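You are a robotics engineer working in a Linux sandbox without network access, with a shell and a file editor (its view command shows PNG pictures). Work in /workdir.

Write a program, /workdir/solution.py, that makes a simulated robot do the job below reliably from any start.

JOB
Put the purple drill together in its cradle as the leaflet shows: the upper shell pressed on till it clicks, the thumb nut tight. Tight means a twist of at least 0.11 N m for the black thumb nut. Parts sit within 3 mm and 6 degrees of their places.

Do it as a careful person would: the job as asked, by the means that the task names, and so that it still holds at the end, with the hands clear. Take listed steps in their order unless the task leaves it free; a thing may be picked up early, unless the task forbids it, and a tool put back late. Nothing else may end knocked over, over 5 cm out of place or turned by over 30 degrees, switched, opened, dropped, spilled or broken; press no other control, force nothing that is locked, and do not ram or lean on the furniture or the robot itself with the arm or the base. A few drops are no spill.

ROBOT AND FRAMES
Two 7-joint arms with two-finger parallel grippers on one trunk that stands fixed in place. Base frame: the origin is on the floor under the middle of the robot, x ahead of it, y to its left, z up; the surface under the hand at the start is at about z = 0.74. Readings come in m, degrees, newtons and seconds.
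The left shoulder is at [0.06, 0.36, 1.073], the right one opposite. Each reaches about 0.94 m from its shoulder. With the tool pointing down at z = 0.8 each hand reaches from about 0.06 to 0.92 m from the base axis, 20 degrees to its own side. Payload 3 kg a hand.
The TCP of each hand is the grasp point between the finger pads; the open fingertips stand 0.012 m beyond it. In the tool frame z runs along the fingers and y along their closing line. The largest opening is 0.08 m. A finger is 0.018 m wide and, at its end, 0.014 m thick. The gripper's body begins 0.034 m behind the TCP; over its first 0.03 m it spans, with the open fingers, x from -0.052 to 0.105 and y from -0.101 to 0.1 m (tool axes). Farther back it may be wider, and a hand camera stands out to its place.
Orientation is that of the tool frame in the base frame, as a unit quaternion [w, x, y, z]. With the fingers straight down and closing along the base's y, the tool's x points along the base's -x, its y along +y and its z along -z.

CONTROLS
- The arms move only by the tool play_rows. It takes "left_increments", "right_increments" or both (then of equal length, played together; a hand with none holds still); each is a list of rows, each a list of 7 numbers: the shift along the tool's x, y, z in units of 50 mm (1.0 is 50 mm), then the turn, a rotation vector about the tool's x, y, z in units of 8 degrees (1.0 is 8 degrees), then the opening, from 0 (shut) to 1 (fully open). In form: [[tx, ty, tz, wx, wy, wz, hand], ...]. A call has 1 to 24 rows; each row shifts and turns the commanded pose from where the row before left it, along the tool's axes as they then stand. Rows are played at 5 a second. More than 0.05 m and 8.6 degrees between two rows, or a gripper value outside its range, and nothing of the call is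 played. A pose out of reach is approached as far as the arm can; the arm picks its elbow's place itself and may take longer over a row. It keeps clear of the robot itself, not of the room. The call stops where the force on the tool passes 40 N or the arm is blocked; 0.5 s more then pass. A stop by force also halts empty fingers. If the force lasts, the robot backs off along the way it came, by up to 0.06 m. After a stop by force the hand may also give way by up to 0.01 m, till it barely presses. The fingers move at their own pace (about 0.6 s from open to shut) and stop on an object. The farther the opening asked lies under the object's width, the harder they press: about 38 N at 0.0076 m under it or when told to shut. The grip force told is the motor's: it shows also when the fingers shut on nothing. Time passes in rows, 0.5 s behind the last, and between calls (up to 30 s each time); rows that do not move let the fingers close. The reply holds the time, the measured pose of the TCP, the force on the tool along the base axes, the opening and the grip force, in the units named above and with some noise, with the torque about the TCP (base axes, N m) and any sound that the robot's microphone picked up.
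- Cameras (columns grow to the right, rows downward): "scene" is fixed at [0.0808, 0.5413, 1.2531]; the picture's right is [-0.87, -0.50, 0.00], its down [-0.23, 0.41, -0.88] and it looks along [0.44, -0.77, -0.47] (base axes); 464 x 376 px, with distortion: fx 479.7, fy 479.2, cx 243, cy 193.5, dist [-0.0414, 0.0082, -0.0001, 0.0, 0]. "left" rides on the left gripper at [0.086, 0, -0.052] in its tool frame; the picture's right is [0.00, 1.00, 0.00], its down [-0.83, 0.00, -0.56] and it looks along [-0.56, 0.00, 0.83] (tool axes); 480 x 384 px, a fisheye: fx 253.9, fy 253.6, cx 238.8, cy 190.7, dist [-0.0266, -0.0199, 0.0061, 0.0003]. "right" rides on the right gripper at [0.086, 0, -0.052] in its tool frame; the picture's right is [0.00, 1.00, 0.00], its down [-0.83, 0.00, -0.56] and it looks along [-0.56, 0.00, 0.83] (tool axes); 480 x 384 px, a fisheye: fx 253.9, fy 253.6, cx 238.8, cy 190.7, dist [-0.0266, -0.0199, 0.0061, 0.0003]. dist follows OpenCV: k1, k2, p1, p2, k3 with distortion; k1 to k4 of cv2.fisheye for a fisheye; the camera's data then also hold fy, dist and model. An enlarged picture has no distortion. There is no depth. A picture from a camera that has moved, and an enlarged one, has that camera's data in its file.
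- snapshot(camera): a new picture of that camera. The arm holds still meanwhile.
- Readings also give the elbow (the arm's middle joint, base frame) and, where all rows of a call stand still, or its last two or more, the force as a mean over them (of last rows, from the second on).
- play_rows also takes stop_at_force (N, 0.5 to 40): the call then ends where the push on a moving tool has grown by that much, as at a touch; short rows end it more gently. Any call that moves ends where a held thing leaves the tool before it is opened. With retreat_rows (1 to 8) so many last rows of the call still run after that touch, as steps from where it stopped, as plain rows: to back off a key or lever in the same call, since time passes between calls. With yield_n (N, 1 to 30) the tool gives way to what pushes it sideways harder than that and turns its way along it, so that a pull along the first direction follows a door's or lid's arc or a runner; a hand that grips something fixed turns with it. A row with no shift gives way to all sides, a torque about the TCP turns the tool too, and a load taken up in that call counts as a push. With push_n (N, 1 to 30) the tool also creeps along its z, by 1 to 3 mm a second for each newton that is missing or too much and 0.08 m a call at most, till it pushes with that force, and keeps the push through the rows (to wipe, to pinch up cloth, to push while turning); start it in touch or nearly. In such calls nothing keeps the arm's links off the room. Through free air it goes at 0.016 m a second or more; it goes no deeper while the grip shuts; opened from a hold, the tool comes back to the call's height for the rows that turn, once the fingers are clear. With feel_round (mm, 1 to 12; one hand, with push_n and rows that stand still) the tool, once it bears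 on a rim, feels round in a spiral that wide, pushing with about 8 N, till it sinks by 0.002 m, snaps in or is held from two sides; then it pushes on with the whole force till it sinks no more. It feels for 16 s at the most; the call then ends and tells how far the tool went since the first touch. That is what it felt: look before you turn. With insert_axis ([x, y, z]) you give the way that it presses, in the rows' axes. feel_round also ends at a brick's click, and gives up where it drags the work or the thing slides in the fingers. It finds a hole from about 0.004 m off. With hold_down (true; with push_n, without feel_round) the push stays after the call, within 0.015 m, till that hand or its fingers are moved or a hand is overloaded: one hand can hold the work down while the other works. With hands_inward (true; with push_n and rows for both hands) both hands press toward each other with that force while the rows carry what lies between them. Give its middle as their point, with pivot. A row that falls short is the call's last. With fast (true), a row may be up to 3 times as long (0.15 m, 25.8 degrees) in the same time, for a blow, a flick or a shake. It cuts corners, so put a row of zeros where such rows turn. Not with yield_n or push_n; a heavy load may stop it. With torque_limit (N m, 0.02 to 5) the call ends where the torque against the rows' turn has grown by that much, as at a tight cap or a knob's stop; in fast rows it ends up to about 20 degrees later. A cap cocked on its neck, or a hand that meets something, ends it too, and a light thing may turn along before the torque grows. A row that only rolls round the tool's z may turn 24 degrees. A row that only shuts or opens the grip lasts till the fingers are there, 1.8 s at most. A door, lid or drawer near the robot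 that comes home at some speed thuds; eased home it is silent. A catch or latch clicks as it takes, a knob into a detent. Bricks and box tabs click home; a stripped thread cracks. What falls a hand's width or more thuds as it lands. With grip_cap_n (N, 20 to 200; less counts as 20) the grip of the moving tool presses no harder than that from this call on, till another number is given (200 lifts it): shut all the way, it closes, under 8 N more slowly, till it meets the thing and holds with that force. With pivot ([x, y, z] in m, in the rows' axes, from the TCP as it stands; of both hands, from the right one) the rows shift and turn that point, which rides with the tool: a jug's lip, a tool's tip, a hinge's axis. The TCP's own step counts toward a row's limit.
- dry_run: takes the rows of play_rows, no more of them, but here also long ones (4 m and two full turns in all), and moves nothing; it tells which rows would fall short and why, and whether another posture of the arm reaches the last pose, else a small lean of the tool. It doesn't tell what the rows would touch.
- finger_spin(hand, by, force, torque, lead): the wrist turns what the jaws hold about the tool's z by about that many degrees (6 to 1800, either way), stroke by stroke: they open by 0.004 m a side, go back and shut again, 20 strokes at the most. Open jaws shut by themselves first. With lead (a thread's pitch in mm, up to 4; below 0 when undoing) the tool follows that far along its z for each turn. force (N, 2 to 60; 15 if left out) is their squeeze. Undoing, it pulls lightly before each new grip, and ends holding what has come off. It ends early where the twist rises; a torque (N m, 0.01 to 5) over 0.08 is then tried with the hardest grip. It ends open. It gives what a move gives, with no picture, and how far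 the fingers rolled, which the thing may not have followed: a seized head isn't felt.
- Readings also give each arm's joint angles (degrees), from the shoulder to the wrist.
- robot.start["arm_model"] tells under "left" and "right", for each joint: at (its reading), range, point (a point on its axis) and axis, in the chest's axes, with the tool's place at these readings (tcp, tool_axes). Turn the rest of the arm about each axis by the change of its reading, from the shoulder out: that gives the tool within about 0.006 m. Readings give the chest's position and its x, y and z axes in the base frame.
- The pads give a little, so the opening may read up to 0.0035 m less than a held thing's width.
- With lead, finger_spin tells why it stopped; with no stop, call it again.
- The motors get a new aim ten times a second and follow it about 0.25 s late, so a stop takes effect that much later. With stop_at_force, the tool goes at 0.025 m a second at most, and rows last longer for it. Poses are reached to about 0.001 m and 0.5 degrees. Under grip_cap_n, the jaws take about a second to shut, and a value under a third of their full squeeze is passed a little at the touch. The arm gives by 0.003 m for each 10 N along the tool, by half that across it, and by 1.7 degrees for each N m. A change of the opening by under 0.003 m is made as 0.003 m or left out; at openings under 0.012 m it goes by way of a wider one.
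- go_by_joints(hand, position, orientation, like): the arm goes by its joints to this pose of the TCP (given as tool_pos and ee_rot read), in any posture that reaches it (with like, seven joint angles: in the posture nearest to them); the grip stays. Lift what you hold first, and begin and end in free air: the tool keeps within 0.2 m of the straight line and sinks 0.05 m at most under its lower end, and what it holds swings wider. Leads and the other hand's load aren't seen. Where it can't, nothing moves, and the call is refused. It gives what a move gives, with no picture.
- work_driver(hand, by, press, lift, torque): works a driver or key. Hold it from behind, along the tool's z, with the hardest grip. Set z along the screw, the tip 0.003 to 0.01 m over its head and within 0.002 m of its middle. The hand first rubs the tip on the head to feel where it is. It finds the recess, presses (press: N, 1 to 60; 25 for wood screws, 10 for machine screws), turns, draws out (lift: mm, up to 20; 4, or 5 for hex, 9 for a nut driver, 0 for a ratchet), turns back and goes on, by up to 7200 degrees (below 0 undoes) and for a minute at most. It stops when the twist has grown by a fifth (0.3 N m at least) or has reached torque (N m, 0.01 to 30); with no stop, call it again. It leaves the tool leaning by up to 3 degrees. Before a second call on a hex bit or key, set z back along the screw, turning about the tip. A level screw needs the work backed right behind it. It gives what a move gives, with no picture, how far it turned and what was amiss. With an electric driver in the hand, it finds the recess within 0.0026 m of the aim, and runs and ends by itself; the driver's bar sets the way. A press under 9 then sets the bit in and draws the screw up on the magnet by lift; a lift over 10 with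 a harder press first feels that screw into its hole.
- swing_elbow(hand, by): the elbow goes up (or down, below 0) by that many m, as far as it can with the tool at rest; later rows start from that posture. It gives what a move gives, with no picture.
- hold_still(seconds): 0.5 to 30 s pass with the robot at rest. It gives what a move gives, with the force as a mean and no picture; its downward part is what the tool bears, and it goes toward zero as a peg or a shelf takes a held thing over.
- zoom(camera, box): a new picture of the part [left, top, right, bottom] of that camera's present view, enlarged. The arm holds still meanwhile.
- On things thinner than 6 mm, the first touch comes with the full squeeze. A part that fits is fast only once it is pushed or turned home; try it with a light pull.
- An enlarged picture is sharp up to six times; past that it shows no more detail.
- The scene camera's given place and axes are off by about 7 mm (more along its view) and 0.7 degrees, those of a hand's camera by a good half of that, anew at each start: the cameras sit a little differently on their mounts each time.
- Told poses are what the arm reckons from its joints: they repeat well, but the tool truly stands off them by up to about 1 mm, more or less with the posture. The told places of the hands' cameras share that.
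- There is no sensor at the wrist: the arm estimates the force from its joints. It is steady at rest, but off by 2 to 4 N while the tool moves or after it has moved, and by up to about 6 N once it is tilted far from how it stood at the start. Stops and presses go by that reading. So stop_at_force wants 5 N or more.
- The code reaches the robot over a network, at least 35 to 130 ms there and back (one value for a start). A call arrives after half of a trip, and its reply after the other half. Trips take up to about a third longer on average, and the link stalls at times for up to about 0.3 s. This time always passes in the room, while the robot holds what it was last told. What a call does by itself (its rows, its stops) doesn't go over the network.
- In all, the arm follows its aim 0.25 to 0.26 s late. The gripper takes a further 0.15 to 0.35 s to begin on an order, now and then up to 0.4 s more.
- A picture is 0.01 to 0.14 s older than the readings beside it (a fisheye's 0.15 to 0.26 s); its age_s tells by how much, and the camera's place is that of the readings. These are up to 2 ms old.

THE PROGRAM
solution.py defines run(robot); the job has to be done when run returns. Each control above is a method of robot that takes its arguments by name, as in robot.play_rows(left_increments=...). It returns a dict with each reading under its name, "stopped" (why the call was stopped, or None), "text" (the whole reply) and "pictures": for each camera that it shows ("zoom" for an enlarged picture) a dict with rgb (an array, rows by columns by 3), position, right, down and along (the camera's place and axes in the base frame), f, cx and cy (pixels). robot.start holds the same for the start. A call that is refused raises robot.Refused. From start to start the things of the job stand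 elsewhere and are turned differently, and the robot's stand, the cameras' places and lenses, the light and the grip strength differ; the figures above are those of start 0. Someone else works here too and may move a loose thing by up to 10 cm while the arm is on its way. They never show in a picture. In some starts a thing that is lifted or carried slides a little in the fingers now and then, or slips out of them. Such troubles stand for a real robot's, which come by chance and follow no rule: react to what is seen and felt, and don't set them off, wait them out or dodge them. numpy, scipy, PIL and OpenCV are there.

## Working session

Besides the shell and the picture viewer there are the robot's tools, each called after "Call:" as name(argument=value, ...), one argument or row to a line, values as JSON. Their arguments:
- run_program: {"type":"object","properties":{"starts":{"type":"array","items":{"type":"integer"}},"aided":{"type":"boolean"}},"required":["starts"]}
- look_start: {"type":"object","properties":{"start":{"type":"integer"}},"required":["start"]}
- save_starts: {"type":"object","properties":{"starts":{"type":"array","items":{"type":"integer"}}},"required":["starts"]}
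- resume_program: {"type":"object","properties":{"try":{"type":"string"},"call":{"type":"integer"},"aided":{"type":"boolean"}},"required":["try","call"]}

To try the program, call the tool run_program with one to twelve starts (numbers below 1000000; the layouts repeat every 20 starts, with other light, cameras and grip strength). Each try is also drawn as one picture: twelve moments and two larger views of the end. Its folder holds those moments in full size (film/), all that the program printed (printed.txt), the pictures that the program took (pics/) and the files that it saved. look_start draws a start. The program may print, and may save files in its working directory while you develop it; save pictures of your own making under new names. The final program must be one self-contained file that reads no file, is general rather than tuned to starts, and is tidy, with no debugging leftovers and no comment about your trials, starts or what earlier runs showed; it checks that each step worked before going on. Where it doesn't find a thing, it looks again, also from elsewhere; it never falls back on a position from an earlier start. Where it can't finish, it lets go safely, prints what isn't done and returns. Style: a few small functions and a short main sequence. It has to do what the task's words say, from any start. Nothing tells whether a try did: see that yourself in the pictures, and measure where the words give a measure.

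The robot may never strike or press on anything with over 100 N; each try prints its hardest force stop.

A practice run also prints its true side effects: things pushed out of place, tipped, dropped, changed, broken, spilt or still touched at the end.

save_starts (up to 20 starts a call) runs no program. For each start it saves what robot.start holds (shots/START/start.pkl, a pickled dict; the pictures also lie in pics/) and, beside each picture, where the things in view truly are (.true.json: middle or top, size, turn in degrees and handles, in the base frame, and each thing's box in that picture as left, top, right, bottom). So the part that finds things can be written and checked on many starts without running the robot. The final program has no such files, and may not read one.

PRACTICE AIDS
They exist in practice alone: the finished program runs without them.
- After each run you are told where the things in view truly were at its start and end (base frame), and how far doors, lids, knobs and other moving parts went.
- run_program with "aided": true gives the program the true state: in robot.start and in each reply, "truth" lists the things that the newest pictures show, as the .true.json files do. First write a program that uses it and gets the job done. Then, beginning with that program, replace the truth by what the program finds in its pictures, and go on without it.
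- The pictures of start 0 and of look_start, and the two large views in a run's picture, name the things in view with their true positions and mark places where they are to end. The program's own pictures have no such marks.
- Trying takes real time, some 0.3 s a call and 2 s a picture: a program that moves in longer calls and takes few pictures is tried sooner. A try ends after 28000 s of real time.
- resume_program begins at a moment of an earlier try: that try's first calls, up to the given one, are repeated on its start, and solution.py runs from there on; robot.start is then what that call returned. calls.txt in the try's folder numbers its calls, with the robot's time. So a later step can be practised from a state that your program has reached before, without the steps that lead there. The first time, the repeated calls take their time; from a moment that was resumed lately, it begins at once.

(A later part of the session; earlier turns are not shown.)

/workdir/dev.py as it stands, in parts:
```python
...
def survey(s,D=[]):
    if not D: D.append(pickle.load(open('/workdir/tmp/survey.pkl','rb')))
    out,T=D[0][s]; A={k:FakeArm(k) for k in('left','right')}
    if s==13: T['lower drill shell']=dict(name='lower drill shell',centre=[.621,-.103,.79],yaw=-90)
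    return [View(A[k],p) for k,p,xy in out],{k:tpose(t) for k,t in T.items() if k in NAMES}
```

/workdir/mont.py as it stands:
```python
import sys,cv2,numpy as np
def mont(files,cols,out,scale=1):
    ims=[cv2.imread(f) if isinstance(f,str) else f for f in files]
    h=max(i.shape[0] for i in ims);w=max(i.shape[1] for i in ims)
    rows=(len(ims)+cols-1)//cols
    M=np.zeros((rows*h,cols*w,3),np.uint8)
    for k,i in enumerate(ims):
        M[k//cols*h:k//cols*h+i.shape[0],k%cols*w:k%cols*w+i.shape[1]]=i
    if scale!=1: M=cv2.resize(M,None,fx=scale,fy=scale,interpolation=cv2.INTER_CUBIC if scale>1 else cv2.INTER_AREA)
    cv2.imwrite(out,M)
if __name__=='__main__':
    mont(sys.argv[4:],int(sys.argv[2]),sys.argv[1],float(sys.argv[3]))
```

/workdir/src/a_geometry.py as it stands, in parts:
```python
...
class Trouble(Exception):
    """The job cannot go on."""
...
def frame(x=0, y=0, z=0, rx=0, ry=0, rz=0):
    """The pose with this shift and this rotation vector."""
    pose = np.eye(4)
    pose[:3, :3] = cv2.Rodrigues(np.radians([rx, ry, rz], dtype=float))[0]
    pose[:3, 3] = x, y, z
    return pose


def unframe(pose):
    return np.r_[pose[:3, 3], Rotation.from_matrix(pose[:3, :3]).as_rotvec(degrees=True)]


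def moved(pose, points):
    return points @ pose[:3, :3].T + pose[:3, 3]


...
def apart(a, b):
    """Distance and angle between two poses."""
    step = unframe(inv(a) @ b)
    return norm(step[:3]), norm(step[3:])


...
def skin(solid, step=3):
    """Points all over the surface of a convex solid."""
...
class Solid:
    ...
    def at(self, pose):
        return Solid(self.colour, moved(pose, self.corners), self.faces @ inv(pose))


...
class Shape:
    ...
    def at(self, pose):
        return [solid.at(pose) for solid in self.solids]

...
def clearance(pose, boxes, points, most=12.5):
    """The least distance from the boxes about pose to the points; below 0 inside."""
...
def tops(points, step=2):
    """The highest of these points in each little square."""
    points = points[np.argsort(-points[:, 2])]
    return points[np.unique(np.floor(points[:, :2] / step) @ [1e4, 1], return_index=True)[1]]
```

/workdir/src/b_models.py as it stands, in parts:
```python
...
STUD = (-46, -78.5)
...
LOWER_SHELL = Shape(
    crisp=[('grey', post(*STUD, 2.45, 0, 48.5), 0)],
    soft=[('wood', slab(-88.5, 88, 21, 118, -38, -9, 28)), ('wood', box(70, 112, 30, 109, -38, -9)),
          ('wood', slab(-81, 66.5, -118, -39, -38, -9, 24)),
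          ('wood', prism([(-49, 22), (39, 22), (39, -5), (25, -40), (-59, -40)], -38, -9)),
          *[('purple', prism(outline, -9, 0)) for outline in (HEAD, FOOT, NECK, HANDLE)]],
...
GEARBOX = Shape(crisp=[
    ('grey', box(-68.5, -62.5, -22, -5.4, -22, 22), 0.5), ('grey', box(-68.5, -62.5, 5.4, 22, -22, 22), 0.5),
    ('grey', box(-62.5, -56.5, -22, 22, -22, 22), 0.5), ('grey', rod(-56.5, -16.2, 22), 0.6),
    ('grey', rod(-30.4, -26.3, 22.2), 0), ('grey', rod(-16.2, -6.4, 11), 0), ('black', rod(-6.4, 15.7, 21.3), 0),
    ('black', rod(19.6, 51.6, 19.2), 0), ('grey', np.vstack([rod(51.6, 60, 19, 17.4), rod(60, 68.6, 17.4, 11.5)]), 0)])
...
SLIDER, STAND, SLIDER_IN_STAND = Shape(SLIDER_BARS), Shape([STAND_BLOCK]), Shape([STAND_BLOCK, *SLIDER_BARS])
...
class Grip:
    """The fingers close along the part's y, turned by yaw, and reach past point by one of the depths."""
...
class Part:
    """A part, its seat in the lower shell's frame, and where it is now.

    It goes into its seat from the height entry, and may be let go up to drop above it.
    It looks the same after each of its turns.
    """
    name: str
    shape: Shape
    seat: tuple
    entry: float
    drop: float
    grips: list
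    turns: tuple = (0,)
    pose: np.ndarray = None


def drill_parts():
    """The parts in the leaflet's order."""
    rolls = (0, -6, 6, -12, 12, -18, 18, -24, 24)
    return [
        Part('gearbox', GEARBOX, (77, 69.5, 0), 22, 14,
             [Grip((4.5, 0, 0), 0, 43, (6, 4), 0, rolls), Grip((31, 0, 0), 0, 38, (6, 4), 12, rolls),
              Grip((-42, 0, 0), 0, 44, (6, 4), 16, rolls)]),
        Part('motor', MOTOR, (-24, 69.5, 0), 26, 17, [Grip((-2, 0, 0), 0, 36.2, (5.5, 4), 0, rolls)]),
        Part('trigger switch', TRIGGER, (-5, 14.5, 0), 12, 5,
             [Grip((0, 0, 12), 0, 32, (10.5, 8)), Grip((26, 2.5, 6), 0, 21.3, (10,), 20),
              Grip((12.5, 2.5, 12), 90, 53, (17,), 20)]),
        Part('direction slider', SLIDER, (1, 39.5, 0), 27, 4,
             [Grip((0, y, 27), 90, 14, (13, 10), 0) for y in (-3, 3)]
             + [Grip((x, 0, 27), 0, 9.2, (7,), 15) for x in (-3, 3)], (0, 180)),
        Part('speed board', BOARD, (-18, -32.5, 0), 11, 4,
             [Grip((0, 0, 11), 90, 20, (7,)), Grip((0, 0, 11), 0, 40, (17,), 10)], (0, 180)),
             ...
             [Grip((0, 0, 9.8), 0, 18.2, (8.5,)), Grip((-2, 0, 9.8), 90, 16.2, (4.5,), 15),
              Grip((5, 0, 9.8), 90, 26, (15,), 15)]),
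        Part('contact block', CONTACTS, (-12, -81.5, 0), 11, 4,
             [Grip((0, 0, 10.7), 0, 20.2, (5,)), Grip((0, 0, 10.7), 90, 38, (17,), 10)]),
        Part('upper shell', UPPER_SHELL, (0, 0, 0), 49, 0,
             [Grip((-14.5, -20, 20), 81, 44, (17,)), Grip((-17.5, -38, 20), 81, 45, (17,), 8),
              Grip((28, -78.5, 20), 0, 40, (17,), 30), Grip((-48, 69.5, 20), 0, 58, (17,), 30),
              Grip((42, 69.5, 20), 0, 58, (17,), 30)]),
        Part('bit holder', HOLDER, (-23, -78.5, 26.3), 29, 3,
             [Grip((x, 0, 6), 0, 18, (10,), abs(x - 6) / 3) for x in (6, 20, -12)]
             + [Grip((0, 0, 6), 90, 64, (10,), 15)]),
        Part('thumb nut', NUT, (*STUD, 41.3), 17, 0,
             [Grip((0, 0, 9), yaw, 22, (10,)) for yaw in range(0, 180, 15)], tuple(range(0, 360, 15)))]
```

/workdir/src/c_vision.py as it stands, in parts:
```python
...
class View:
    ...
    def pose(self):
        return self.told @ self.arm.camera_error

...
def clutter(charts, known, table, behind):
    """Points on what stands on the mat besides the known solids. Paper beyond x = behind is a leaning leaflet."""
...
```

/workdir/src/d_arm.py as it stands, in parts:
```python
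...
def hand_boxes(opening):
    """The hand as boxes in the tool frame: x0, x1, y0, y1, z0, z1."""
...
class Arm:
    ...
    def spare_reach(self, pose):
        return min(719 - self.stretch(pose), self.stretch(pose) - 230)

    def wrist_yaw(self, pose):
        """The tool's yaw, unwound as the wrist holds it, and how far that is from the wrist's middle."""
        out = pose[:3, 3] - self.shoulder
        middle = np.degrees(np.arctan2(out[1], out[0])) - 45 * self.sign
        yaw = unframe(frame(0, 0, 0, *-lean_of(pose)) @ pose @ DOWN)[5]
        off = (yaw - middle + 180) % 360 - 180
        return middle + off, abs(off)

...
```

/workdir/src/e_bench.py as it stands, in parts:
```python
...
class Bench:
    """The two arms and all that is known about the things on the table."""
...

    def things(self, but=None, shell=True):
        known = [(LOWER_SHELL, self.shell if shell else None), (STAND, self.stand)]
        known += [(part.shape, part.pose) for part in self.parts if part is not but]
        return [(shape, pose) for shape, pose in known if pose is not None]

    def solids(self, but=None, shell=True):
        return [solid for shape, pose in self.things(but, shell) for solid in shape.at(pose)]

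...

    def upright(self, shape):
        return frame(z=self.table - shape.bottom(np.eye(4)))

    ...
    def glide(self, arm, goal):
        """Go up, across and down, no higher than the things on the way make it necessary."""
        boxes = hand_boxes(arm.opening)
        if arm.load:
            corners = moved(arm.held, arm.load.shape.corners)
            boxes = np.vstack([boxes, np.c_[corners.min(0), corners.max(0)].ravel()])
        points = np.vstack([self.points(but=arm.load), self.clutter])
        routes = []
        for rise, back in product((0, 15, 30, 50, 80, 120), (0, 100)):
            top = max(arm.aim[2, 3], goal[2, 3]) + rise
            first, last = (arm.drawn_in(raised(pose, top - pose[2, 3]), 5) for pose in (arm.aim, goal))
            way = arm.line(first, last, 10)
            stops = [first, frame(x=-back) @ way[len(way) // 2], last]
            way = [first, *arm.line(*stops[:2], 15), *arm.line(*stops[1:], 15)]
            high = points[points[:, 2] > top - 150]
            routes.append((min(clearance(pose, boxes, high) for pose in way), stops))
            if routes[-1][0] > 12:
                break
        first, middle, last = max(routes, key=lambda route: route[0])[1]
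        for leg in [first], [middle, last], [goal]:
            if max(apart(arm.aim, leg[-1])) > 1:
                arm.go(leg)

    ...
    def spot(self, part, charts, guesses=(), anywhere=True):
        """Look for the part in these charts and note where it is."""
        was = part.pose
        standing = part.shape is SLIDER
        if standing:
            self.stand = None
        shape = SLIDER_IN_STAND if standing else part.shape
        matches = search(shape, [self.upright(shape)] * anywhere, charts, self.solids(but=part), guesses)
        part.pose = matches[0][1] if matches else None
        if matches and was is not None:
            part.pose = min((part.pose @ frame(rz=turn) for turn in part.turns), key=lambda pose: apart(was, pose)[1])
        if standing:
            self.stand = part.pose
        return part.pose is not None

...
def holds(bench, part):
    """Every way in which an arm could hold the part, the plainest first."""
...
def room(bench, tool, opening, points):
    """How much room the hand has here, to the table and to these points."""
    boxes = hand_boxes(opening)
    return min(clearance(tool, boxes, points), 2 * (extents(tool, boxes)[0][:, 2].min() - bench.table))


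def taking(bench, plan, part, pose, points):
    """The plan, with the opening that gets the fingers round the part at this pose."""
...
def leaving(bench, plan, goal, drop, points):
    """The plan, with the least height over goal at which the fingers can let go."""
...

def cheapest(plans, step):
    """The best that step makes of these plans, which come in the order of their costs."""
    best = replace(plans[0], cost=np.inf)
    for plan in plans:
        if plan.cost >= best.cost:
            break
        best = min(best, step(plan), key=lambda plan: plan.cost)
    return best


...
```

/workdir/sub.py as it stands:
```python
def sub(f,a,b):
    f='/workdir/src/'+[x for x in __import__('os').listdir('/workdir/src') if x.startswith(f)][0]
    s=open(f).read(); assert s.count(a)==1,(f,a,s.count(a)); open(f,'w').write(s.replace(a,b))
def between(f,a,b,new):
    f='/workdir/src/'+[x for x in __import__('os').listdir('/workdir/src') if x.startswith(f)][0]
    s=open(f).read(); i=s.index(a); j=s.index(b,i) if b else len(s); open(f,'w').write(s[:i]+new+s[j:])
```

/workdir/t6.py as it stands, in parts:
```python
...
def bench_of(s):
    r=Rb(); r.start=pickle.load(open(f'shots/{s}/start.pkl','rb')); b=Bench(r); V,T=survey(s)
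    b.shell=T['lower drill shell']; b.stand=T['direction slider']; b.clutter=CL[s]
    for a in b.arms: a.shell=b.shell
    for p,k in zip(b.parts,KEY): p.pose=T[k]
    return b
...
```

View /workdir/tmp/a.png

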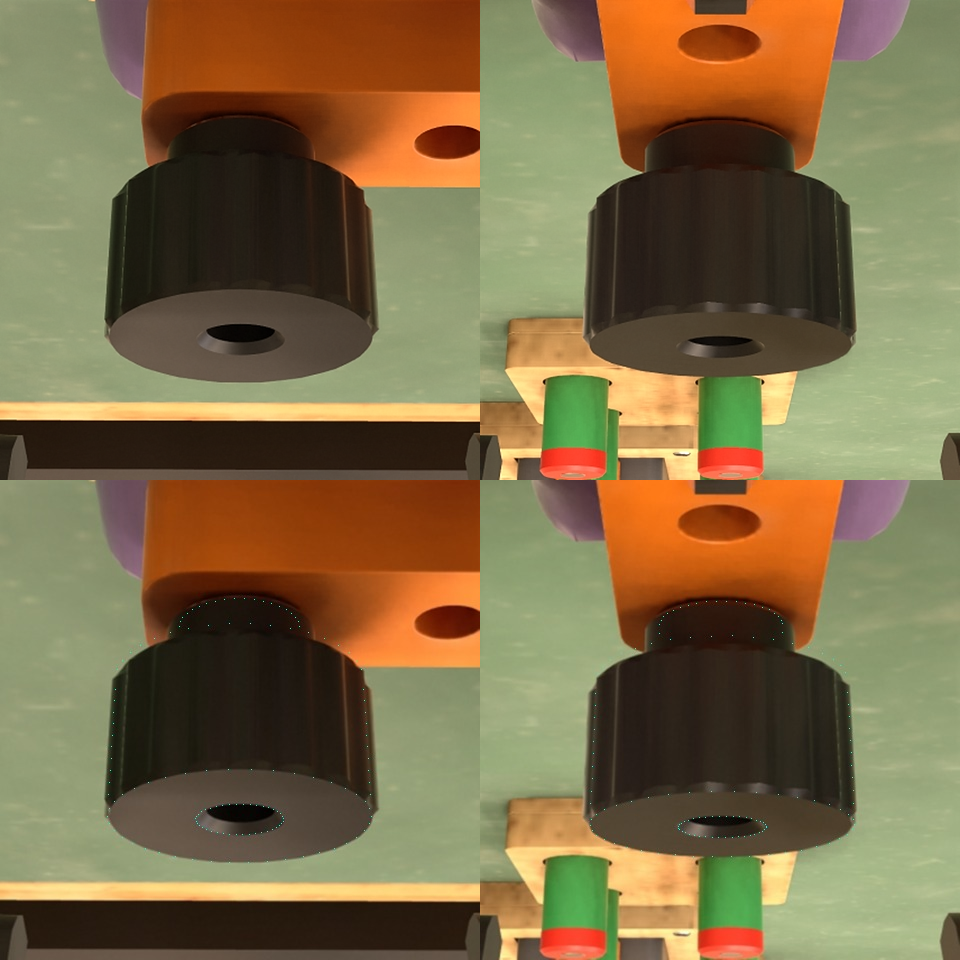

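```bash
cd /workdir && cat t6.py dev.py; ls shots | head -30; ls tmp/*.pkl
```

```text
from dev import *
import sys
KEY=['drill gearbox','drill motor','trigger switch','direction slider','speed control board','work light','contact block','upper drill shell','bit holder','black thumb nut']
CL=pickle.load(open('tmp/clutter.pkl','rb'))
class Rb: pass
def bench_of(s):
    r=Rb(); r.start=pickle.load(open(f'shots/{s}/start.pkl','rb')); b=Bench(r); V,T=survey(s)
    b.shell=T['lower drill shell']; b.stand=T['direction slider']; b.clutter=CL[s]
    for a in b.arms: a.shell=b.shell
    for p,k in zip(b.parts,KEY): p.pose=T[k]
    return b
def desc(p):
    z=p.grip[:3,:3].T@[0,0,-1]
    return f'{p.arm.side[0].upper()}{p.cost:.0f}'+(f' p{np.degrees(np.arcsin(z[0])):.0f}' if abs(z[0])>.01 else '')+(f' r{np.degrees(np.arcsin(z[1])):.0f}' if abs(z[1])>.01 else '')+(f' l{p.lift}' if p.lift else '')+(f' s{(p.opening-p.width)/2}' if p.opening-p.width<7.9 else '')
if __name__=='__main__':
  for s in map(int,sys.argv[1:]):
    b=bench_of(s); o=f'{s:2d}'; t0=time.time()
    for part in b.parts:
        o+='|'+part.name.split()[-1][:3]+' '
        try:
            for k in range(3):
                p=choose(b,part); o+=desc(p); part.pose=p.goal
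                if p.seats: break
                o+=' >> '
        except Trouble: o+='NONE'
        part.pose=b.shell@frame(*part.seat)
    print(o,f'{time.time()-t0:.0f}s',flush=True)
import glob,pickle,cv2,numpy as np,time
from mont import mont
for f in sorted(glob.glob('/workdir/src/[a-e]_*.py')): exec(compile(open(f).read(),f,'exec'))
class FakeArm:
    blinds=Arm.blinds
    def __init__(s,side='right'):
        s.side=side; s.camera_error=np.eye(4); s.opening=80; s.mat=None
        M=np.eye(4); a=np.array([-.562,0,.827]); a/=norm(a); r=np.array([0,1.,0]); M[:3,:3]=np.array([r,np.cross(a,r),a]).T; M[:3,3]=86.3,0,-52; s.mount=M
NAMES={'drill gearbox':(GEARBOX,(0,0,22)),'drill motor':(MOTOR,(0,0,18)),'trigger switch':(TRIGGER,(-14,0,12)),'direction slider':(SLIDER_IN_STAND,(0,0,29)),'speed control board':(BOARD,(0,0,11)),'work light':(LIGHT,(-5,0,10)),'contact block':(CONTACTS,(0,7.5,11)),'upper drill shell':(UPPER_SHELL,(0,0,0)),'bit holder':(HOLDER,(0,0,6)),'black thumb nut':(NUT,(0,0,9)),'lower drill shell':(LOWER_SHELL,(0,0,38)),'slider stand':(STAND,(0,0,29))}
def tpose(t):
    sh,o=NAMES[t['name']]
    return frame(1000*t['centre'][0],1000*t['centre'][1],740,rz=t['yaw'])@frame(*o)
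def overlay(view,items,scale=1):
    im=np.clip(view.image,0,255).astype(np.uint8)[:,:,::-1].copy()
    if scale!=1: im=cv2.resize(im,None,fx=scale,fy=scale,interpolation=cv2.INTER_CUBIC)
    for sh,p in items:
        P,_=sh.edges_from(moved(inv(p),view.pose[:3,3]))
        for u in (view.pixels(moved(p,P))+.5)*scale-.5:
            u=np.round(u).astype(int)
            if (u>=0).all() and u[0]<im.shape[1] and u[1]<im.shape[0]: im[u[1],u[0]]=(255,255,0)
    return im
def survey(s,D=[]):
    if not D: D.append(pickle.load(open('/workdir/tmp/survey.pkl','rb')))
    out,T=D[0][s]; A={k:FakeArm(k) for k in('left','right')}
    if s==13: T['lower drill shell']=dict(name='lower drill shell',centre=[.621,-.103,.79],yaw=-90)
    return [View(A[k],p) for k,p,xy in out],{k:tpose(t) for k,t in T.items() if k in NAMES}
0
1
10
11
12
13
14
15
16
17
18
19
2
3
4
5
6
7
8
9
tmp/S.pkl
tmp/clutter.pkl
tmp/survey.pkl
```

```bash
cd /workdir && cat > t9.py <<'EOF'
from t6 import *
COL={'wood':(120,170,210),'purple':(160,60,130),'grey':(170,170,170),'black':(30,30,30),'red':(0,0,220),'green':(0,140,0),'blue':(200,80,0),'yellow':(0,220,220),'orange':(0,120,255)}
def draw(b,extra=(),sc=0.55):
    im=np.full((int(620*sc),int(1300*sc),3),(130,160,130),np.uint8)
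    px=lambda P:np.int32(np.c_[(550-P[:,1])*sc,(980-P[:,0])*sc])
    for u,z in zip(px(b.clutter),b.clutter[:,2]): cv2.circle(im,tuple(map(int,u)),1,(255,255,255),-1)
    for s in sorted(b.solids(),key=lambda s:s.corners[:,2].max()): cv2.fillConvexPoly(im,cv2.convexHull(px(s.corners)),COL[s.colour])
    for c in extra: cv2.polylines(im,[cv2.convexHull(px(c))],True,(0,0,255),1)
    return im
if __name__=='__main__':
    ims=[]
    for s in map(int,sys.argv[1:]):
        b=bench_of(s); g=[c.corners for c in GEARBOX.at(b.shell@frame(77,69.5,0))]
        im=draw(b,g); cv2.putText(im,str(s),(5,25),0,0.9,(0,0,0),2); ims.append(im)
    mont(ims,2,'tmp/a.png')
EOF
OMP_NUM_THREADS=1 python t9.py 1 10 12 13 15 16 18 19
```

```text
(no output)
```

View /workdir/tmp/a.png

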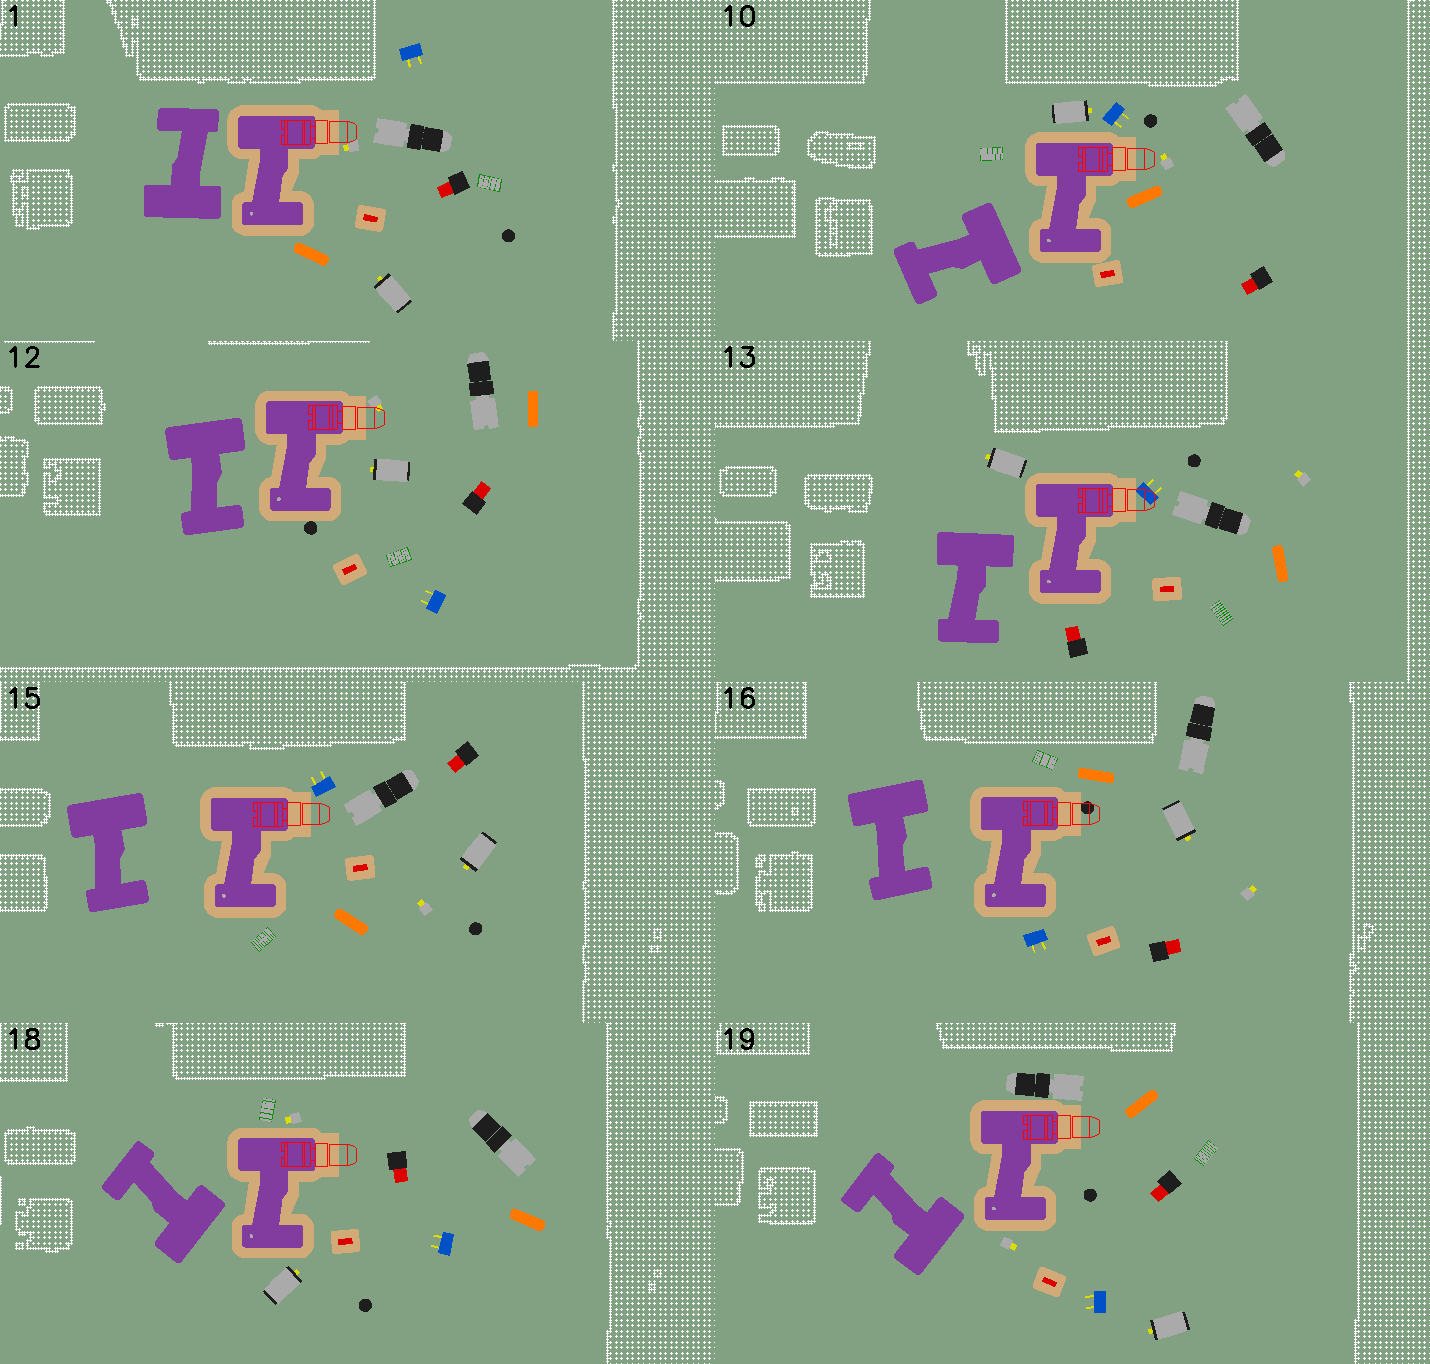

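```bash
cd /workdir && for d in runs/009_start{1,2,3,4,5,6,7,8,9,10,11,12}; do echo $d $(ls -l --time-style=full-iso $d/pics | sed -n '2p;$p' | awk '{print $7}' | cut -c1-8) $(stat -c %y $d/calls.txt | cut -c12-19) $(wc -l < $d/calls.txt); done; grep -h "F \[" runs/016*/log.txt | head -20 | cut -c1-160; tail -3 runs/017*/calls.txt | cut -c1-200; df -h /workdir | tail -1; du -sh runs
```

```text
runs/009_start1 00:00:00 00:00:00 00:00:00 27
runs/009_start2 00:00:00 00:00:00 00:00:00 27
runs/009_start3 00:00:00 00:00:00 00:00:00 27
runs/009_start4 00:00:00 00:00:00 00:00:00 27
runs/009_start5 00:00:00 00:00:00 00:00:00 27
runs/009_start6 00:00:00 00:00:00 00:00:00 27
runs/009_start7 00:00:00 00:00:00 00:00:00 27
runs/009_start8 00:00:00 00:00:00 00:00:00 27
runs/009_start9 00:00:00 00:00:00 00:00:00 27
runs/009_start10 00:00:00 00:00:00 00:00:00 27
runs/009_start11 00:00:00 00:00:00 00:00:00 27
runs/009_start12 00:00:00 00:00:00 00:00:00 27
    #133 play_rows {'stop_at_force': 9} STOP: None F [0.5, 1.2, -0.5] pos [0.7396, -0.3287, 0.7677] op 0.055 []
    #160 play_rows {'stop_at_force': 7} STOP: None F [-1.8, -0.6, -1.3] pos [0.6901, -0.0848, 0.7849] op 0.0436 []
    #178 play_rows {'stop_at_force': 9} STOP: None F [-1.5, 0.5, -0.7] pos [0.6567, -0.2675, 0.7649] op 0.0476 []
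    #197 play_rows {'stop_at_force': 7} STOP: None F [-2.2, 0.4, -1.6] pos [0.6902, 0.0224, 0.7938] op 0.0352 []
    #219 play_rows {'stop_at_force': 9} STOP: None F [0.9, 0.1, -1.2] pos [0.6289, -0.1885, 0.7646] op 0.0442 []
    #245 play_rows {'stop_at_force': 7} STOP: None F [-2.3, 2.0, -0.4] pos [0.6355, 0.002, 0.7931] op 0.031 []
    #262 play_rows {'stop_at_force': 9} STOP: None F [0.3, 1.8, 0.8] pos [0.5046, -0.1238, 0.7947] op 0.026 []
    #283 play_rows {'stop_at_force': 7} STOP: None F [-0.9, -0.7, 0.3] pos [0.6573, -0.003, 0.8068] op 0.013 []
    #302 play_rows {'stop_at_force': 9} STOP: None F [-1.3, 0.9, -1.0] pos [0.6177, -0.4103, 0.7669] op 0.032 []
    #309 play_rows {} STOP: the held thing left the tool; the commanded pose is now the measured o F [-0.8, 0.0, -0.5] pos [0.5946, -0.0783, 0.8325] op 0.0 []
    #328 play_rows {'stop_at_force': 9} STOP: None F [-2.3, -0.3, -1.1] pos [0.5969, -0.1245, 0.7669] op 0.032 []
    #351 play_rows {'stop_at_force': 7} STOP: None F [-0.7, -1.4, -0.5] pos [0.5879, 0.0159, 0.7948] op 0.019 []
    #370 play_rows {'stop_at_force': 9} STOP: None F [-0.4, 1.6, -1.4] pos [0.4671, -0.3394, 0.7626] op 0.03 []
    #389 play_rows {'stop_at_force': 7} STOP: the force on the tool changed by as much as was asked; the commanded p F [-2.7, -1.0, -0.2] pos [0.5424, -0.0308, 
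    #390 play_rows {'push_n': 8, 'feel_round': 3} STOP: it sank and bears again, or is held from two sides; the commanded pose F [-1.2, -0.6, 1.4] pos [0.5411, 
    #391 play_rows {'stop_at_force': 7} STOP: the force on the tool changed by as much as was asked; the commanded p F [-0.6, -1.3, 0.6] pos [0.5417, -0.0321, 0
    #392 play_rows {'push_n': 8, 'feel_round': 3} STOP: it sank and bears again, or is held from two sides; the commanded pose F [-0.2, -0.2, -0.2] pos [0.54, -
    #393 play_rows {'stop_at_force': 7} STOP: the force on the tool changed by as much as was asked; the commanded p F [-0.8, 0.5, 0.3] pos [0.5405, -0.0299, 0.
    #394 play_rows {'push_n': 8, 'feel_round': 3} STOP: it sank and bears again, or is held from two sides; the commanded pose F [-0.1, -0.7, 0.1] pos [0.5399, 
    #395 play_rows {'stop_at_force': 7} STOP: the force on the tool changed by as much as was asked; the commanded p F [-1.3, 2.0, 1.0] pos [0.5403, -0.0323, 0.
500 622.9 s play_rows
501 623.9 s hold_still
502 624.0 s zoom
/dev/vda        252G  2.2G   79G   3% /
612M	runs
```

```bash
cd /workdir && cp -r src src_bak1 && python - <<'EOF'
from sub import *
# ---- models
sub('b',"""    turns: tuple = (0,)
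    pose: np.ndarray = None
""","""    turns: tuple = (0,)
    pose: np.ndarray = None
    seated: bool = False
""")
sub('b',"""              Grip((-42, 0, 0), 0, 44, (6, 4), 16, rolls)]),""","""              Grip((-42, 0, 0), 0, 44, (6, 4), 16, rolls), Grip((-62.5, 0, 22), 0, 44, (15, 11), 70)]),""")
sub('b',"""[Grip((-2, 0, 0), 0, 36.2, (5.5, 4), 0, rolls)]),""","""
             [Grip((-2, 0, 0), 0, 36.2, (5.5, 4), 0, rolls), Grip((-0.4, 0, 0), 90, 71, (8,), 30)]),""")
sub('b',"26, 17, \n","26, 17,\n")
sub('b',"(-23, -78.5, 26.3), 29, 3","(-23, -78.5, 27.1), 28, 3")
sub('b',"(*STUD, 41.3), 17, 0","(*STUD, 42.8), 15.5, 7")
# ---- bench
between('e',"    def things(self","    def upright",'''    def things(self, but=(), shell=True):
        known = [(LOWER_SHELL, self.shell if shell else None), (STAND, self.stand)]
        known += [(part.shape, part.pose) for part in self.parts if part not in but]
        return [(shape, pose) for shape, pose in known if pose is not None]

    def solids(self, *but, shell=True):
        return [solid for shape, pose in self.things(but, shell) for solid in shape.at(pose)]

    def points(self, *but):
        return tops(np.vstack([np.zeros((0, 3)), *(moved(pose, shape.skin) for shape, pose in self.things(but))]))

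    def outlook(self, part):
        """The points on all other things as they will stand at this part's turn."""
        earlier = self.parts[:self.parts.index(part)]
        seated = [moved(self.shell @ frame(*other.seat), other.shape.skin) for other in earlier]
        return tops(np.vstack([self.points(part, *earlier), *seated]))

''')
sub('e',"self.points(but=arm.load)","self.points(arm.load)")
sub('e',"self.solids(but=part)","self.solids(part)")
between('e',"def cheapest","zzzz" if 0 else None,'''def cheapest(plans, step, limit=np.inf):
    """The best that step makes of these plans, which come in the order of their costs."""
    best = replace(plans[0], cost=np.inf)
    for plan in plans:
        if plan.cost >= min(best.cost, limit):
            break
        best = min(best, step(plan), key=lambda plan: plan.cost)
    return best


def easiest(bench, part, points, limit=np.inf):
    """The easiest way to take the part from among these points."""
    return cheapest(holds(bench, part), lambda plan: taking(bench, plan, part, part.pose, points), limit)


def seating(bench, plan, part, points):
    if plan.cost == np.inf:
        return plan
    seats = [plan.arm.shell @ frame(*part.seat, rz=turn) for turn in part.turns]
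    seats = sorted(seats, key=lambda seat: plan.arm.wrist_yaw(seat @ plan.grip)[1])[:6]
    return min((leaving(bench, plan, seat, part.drop, points) for seat in seats), key=lambda plan: plan.cost)


def free_places(bench, part, points):
    """Bare places on the mat where the part could be set down, the handiest first."""
    places = np.mgrid[400:700:20, -460:460:20].reshape(2, -1).T
    space = KDTree(np.vstack([points, bench.clutter])[:, :2]).query(places)[0] - part.shape.length / 2
    cost = (norm(places - bench.shell[:2, 3], axis=1) + 0.5 * norm(places - part.pose[:2, 3], axis=1)
            + 20 * np.maximum(0, 45 - space))
    return places[np.argsort(cost)[:40:8]]


def setting_aside(bench, plan, part):
    """The plan, ending at a free place from which the part is easy to seat."""
    now, later = bench.points(part), bench.outlook(part)
    second = cheapest(holds(bench, part), lambda plan: seating(bench, plan, part, later))
    goals = [frame(*place, rz=yaw) @ bench.upright(part.shape)
             for place in free_places(bench, part, np.vstack([now, later])) for yaw in range(0, 360, 30)]
    goal = min(goals, key=lambda goal: min(1000, leaving(bench, replace(plan, cost=0), goal, 3, now).cost)
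               + min(200, taking(bench, second, part, goal, later).cost))
    return replace(plan, goal=goal, lift=0, seats=False)


def choose(bench, part, seat):
    """The best way to take the part: straight to its seat if it may go there, or to a free place."""
    points, plans = bench.points(part), holds(bench, part)
    first = easiest(bench, part, points)
    if first.cost == np.inf:
        raise Trouble(f'there is no way to grip the {part.name}')
    if seat:
        limit = first.cost + cheapest(plans, lambda plan: seating(bench, plan, part, points)).cost + 35
        direct = cheapest(plans, lambda plan: seating(bench, taking(bench, plan, part, part.pose, points), part, points), limit)
        if direct.cost < limit:
            return direct
    return setting_aside(bench, first, part)


def in_the_way(bench):
    """A part to set aside first: one that would be hemmed in at its turn, or a neighbour that hems it in."""
    loose = [part for part in bench.parts if not part.seated and part.pose is not None]
    for part in loose:
        wanted = min(200, easiest(bench, part, bench.outlook(part), 90).cost - 35)
        if wanted < 5:
            continue
        if easiest(bench, part, bench.points(part), wanted).cost < wanted:
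            return part
        for other in loose:
            if (other is not part and apart(other.pose, part.pose)[0] < 200
                    and easiest(bench, part, bench.points(part, other), wanted).cost < wanted
                    and easiest(bench, other, bench.points(other)).cost < np.inf):
                return other
    return None
''')
EOF
cat > t6.py <<'EOF'
from dev import *
import sys
KEY=['drill gearbox','drill motor','trigger switch','direction slider','speed control board','work light','contact block','upper drill shell','bit holder','black thumb nut']
CL=pickle.load(open('tmp/clutter.pkl','rb'))
class Rb: pass
def bench_of(s):
    r=Rb(); r.start=pickle.load(open(f'shots/{s}/start.pkl','rb')); b=Bench(r); V,T=survey(s)
    b.shell=T['lower drill shell']; b.stand=T['direction slider']; b.clutter=CL[s]
    for a in b.arms: a.shell=b.shell
    for p,k in zip(b.parts,KEY): p.pose=T[k]
    return b
def desc(p):
    z=p.grip[:3,:3].T@[0,0,-1]
    return f'{p.arm.side[0].upper()}{p.cost:.0f}'+(f' p{np.degrees(np.arcsin(z[0])):.0f}' if abs(z[0])>.01 else '')+(f' r{np.degrees(np.arcsin(z[1])):.0f}' if abs(z[1])>.01 else '')+(f' l{p.lift}' if p.lift else '')+(f' s{(p.opening-p.width)/2}' if p.opening-p.width<7.9 else '')
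def simulate(b,o):
    t0=time.time(); ok=True
    for part in b.parts:
        o+='|'
        try:
            for k in range(8):
                aside=in_the_way(b); m=aside or part
                p=choose(b,m,aside is None); d=desc(p); m.pose=p.goal
                if p.cost>25 or not p.seats: o+=m.name.split()[-1][:3]+' '+d
                if p.seats: break
                o+=' >> '
            else: o+='LOOP'; ok=False
        except Trouble: o+=m.name+' NONE'; ok=False
        part.pose=b.shell@frame(*part.seat); part.seated=True
    print(o,f'{time.time()-t0:.0f}s',flush=True); return ok
if __name__=='__main__':
  for s in map(int,sys.argv[1:]): simulate(bench_of(s),f'{s:2d}')
EOF
export OMP_NUM_THREADS=1; (timeout 560 python t6.py 1 10 12 13 0 2 3 4 5 6 > tmp/o1 2>&1 &  timeout 560 python t6.py 15 16 18 19 7 8 9 11 14 17 > tmp/o2 2>&1; wait); cat tmp/o1 tmp/o2
```

```text
 1|lig R2 >> ||||||blo R87 p24 >> ||| 8s
10|hol R6 >> |mot R52 p-6 >> ||||lig R28 p-18 l3|blo R36||| 26s
12|gea R18 p24 >> gea R37 r12 l7|mot R4 >> mot L74 p6 r-18 l17|swi R33 p18 l5|sli R31 p24 l3||work light NONE|||| 50s
13||mot R31 r18 >> ||||lig R1 >> |contact block NONE||| 20s
 0||mot R77 l6 s2.5|swi R29 p-12 >> ||||blo R10 >> ||| 16s
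 2|||||||||| 4s
 3|gea R43 p24 r5 l5|mot R4 >> mot L74 p6 r-18 l17|swi R30 p18 l5|sli R31 p24 l3|||||| 19s
 4|gea R11 r6 >> |mot R13 r-6 >> |||||||| 16s
 5|gea R30 r12 l5|mot R34 p12 l7|||||||| 9s
 6||mot R37 l6|||||||| 6s
15||mot R1 >> |||boa R32||contact block NONE||| 11s
16|hol R24 >> nut R16 p18 >> gea R61 p-12 r18 l12||||speed board NONE||||| 18s
18|gea R1 >> |mot L31 r-6 l11|||speed board NONE|work light NONE|||| 15s
19|gearbox NONE|mot R54 r12 l13||||lig R31 p12 s2.5 >> |||hol R45 p-6| 21s
 7||mot R35 p6 >> ||||lig R30 p18 >> |||| 25s
 8|||||||||| 7s
 9|||||||blo R1 >> ||| 7s
11|boa R91 p-18 >> nut R7 p6 >> ||||||blo L14 p6 >> ||| 11s
14||mot R16 p6 r-6 >> mot R32 p12 l9|swi R1 >> ||||||| 13s
17|||||boa R38 p6 >> ||blo R10 >> ||| 7s
```

```bash
cd /workdir && cat > t10.py <<'EOF'
from t9 import *
import collections
ims=[]
for s,k in [(12,5),(13,6),(15,6),(16,4),(18,4),(18,5),(19,0)]:
    b=bench_of(s); part=b.parts[k]; pts=b.points(part); C=collections.Counter(); best=[]
    for plan in holds(b,part):
        tool=part.pose@plan.grip
        own=clearance(plan.grip, hand_boxes(plan.width + 2), part.shape.skin)
        rm=room(b,tool,plan.width+3,pts); sr=plan.arm.spare_reach(tool); wy=plan.arm.wrist_yaw(tool)[1]
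        C[(own>=.2,rm>.3,sr>10,wy<157)]+=1
        if own>=.2 and wy<157: best.append((min(rm,3)+min(sr-10,0)*.3,round(rm,1),round(sr),plan.arm.side,plan.width,desc(replace(plan,opening=99))))
    print(s,part.name,unframe(part.pose).round(0),'shell',b.shell[:2,3]); 
    for x in sorted(best,reverse=True)[:3]: print('    ',x[1:])
    im=draw(b,sc=2.0); c=np.int32([(550-part.pose[1,3])*2,(980-part.pose[0,3])*2]); im=np.pad(im,((200,200),(200,200),(0,0)))[c[1]:c[1]+400,c[0]:c[0]+400]; ims.append(im)
mont(ims,4,'tmp/a.png',0.8)
EOF
OMP_NUM_THREADS=1 python t10.py
```

```text
12 work light [ 869. -131.  750.   -0.   -0. -144.] shell [771.  -3.]
     (np.float64(-3.4), 22, 'right', 18.2, 'R17 p24')
     (np.float64(-3.4), 22, 'right', 18.2, 'R17 p-24')
     (np.float64(-3.4), 10, 'right', 18.2, 'R13 p-18')
13 contact block [ 703. -236.  751.    0.    0.   45.] shell [ 621. -103.]
     (np.float64(-0.7), 142, 'right', 38, 'R10')
     (np.float64(-0.7), 142, 'right', 38, 'R10')
     (np.float64(-1.0), 206, 'right', 20.2, 'R21 p30')
15 contact block [790. -38. 751.   0.   0. 120.] shell [670.  97.]
     (np.float64(11.4), 6, 'right', 20.2, 'R13 p-18')
     (12.5, 6, 'right', 20.2, 'R8 p-12')
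     (np.float64(4.4), 5, 'right', 20.2, 'R17 p-24')
16 speed board [838. -50. 751.   0.   0. 158.] shell [671.  -3.]
     (np.float64(1.3), 8, 'right', 40, 'R27 p-24')
     (np.float64(5.2), -1, 'right', 40, 'R23 p-18')
     (np.float64(-3.5), 16, 'right', 40, 'R31 p-30')
18 speed board [822.  64. 751.   0.   0.  80.] shell [671.  47.]
     (np.float64(9.2), -17, 'left', 20, 'L6')
     (np.float64(9.2), -17, 'left', 20, 'L6')
     (np.float64(-2.8), -11, 'left', 40, 'L29 p18')
18 work light [807.  12. 750.   0.   0. 105.] shell [671.  47.]
     (np.float64(-2.4), 17, 'left', 26, 'L34 p-18')
     (np.float64(-2.4), 13, 'right', 26, 'R28 p-18')
     (np.float64(-2.4), 17, 'left', 26, 'L34 p18')
19 gearbox [866. -50. 762.   0.   0.  86.] shell [721.  -3.]
     (np.float64(-0.2), 5, 'right', 43, 'R39 p6 r24')
     (np.float64(-0.7), 3, 'right', 43, 'R34 p18 r17')
     (np.float64(-2.8), 29, 'right', 44, 'R59 p12 r23')
```

View /workdir/tmp/a.png

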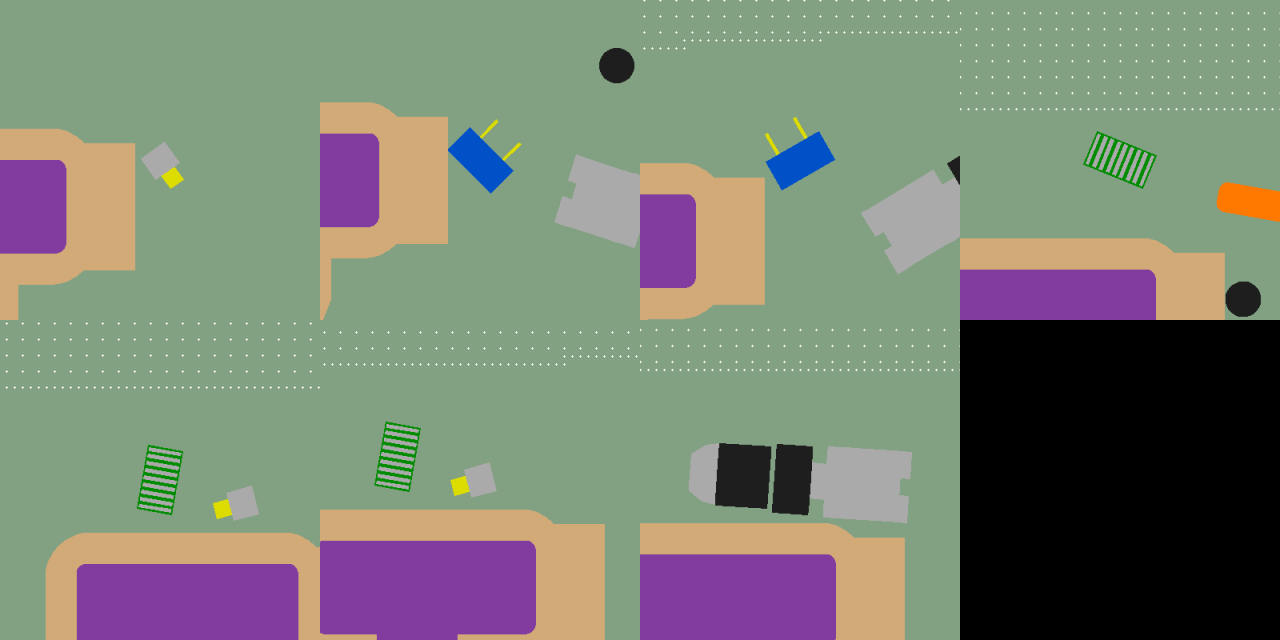

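```bash
cd /workdir && cat > t11.py <<'EOF'
from t9 import *
P=[];G=[]
for s in range(20):
    b=bench_of(s); row=[]
    cr=np.vstack([moved(b.shell,skin(x.corners)) for x in LOWER_SHELL.solids[:4]])[:,:2]; T=KDTree(cr)
    for k,p in enumerate(b.parts):
        sh=SLIDER_IN_STAND if k==3 else p.shape
        P.append([s,k,*p.pose[:2,3],T.query(moved(p.pose,sh.skin)[:,:2])[0].min(),min(KDTree(moved(q.pose,q.shape.skin)[:,:2]).query(moved(p.pose,sh.skin)[:,:2])[0].min() for q in b.parts if q is not p)])
    lf=b.clutter[(b.clutter[:,0]>b.shell[0,3]+120)&(abs(b.clutter[:,1]-b.shell[1,3])<100)]
    print(s,b.shell[:2,3],'leaflet x',lf[:,0].min()-b.shell[0,3] if len(lf) else None,end='; ')
P=np.array(P); np.save('tmp/P.npy',P)
print(); print('gap cradle',np.sort(P[:,4])[:40].round(0)); print('gap parts',np.sort(P[:,5])[:40].round(0))
r=np.hypot(P[:,2]-60,P[:,3]+360); l=np.hypot(P[:,2]-60,P[:,3]-360); print('reach',np.sort(np.minimum(r,l))[-25:].round(0)); print(np.sort(np.hypot(P[:,2],P[:,3]))[[0,1,2,-3,-2,-1]])
im=np.full((620,1300,3),255,np.uint8)
for s,k,x,y,*_ in P: cv2.putText(im,'GMTSBLCUHN'[int(k)],(int(550-y),int(980-x)),0,0.5,(0,0,0),1)
cv2.imwrite('tmp/a.png',cv2.resize(im,None,fx=.7,fy=.7,interpolation=cv2.INTER_AREA))
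EOF
OMP_NUM_THREADS=1 python t11.py
```

```text
0 [ 621. -153.] leaflet x 209.0; 1 [670.  47.] leaflet x 160.0; 2 [621.  -3.] leaflet x 189.0; 3 [771.  -3.] leaflet x 184.0; 4 [720.  47.] leaflet x 185.0; 5 [670.  47.] leaflet x 185.0; 6 [671. -53.] leaflet x 204.0; 7 [620.  97.] leaflet x 180.0; 8 [670.  47.] leaflet x 205.0; 9 [621.  -3.] leaflet x 194.0; 10 [ 621. -103.] leaflet x 209.0; 11 [671. -53.] leaflet x 209.0; 12 [771.  -3.] leaflet x 204.0; 13 [ 621. -103.] leaflet x 194.0; 14 [721. -53.] leaflet x 199.0; 15 [670.  97.] leaflet x 190.0; 16 [671.  -3.] leaflet x 199.0; 17 [671. -53.] leaflet x 214.0; 18 [671.  47.] leaflet x 209.0; 19 [721.  -3.] leaflet x 214.0; 
gap cradle [ 0.  0.  0.  1.  2.  3.  3.  4.  4.  4.  4.  6.  6.  8.  9.  9. 10. 11.
 11. 11. 12. 14. 14. 15. 16. 16. 17. 18. 18. 18. 19. 19. 19. 19. 23. 23.
 23. 23. 24. 24.]
gap parts [15. 15. 21. 21. 21. 21. 23. 23. 24. 24. 24. 24. 25. 27. 27. 29. 30. 30.
 30. 31. 31. 31. 31. 31. 32. 32. 33. 33. 33. 33. 33. 33. 34. 34. 34. 34.
 34. 34. 35. 35.]
reach [757. 762. 763. 765. 776. 781. 785. 787. 788. 789. 791. 791. 792. 798.
 799. 817. 824. 824. 826. 830. 833. 837. 841. 841. 864.]
[368.13176989 377.03315504 413.18881882 946.88806097 953.94444283
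 960.97554599]
```

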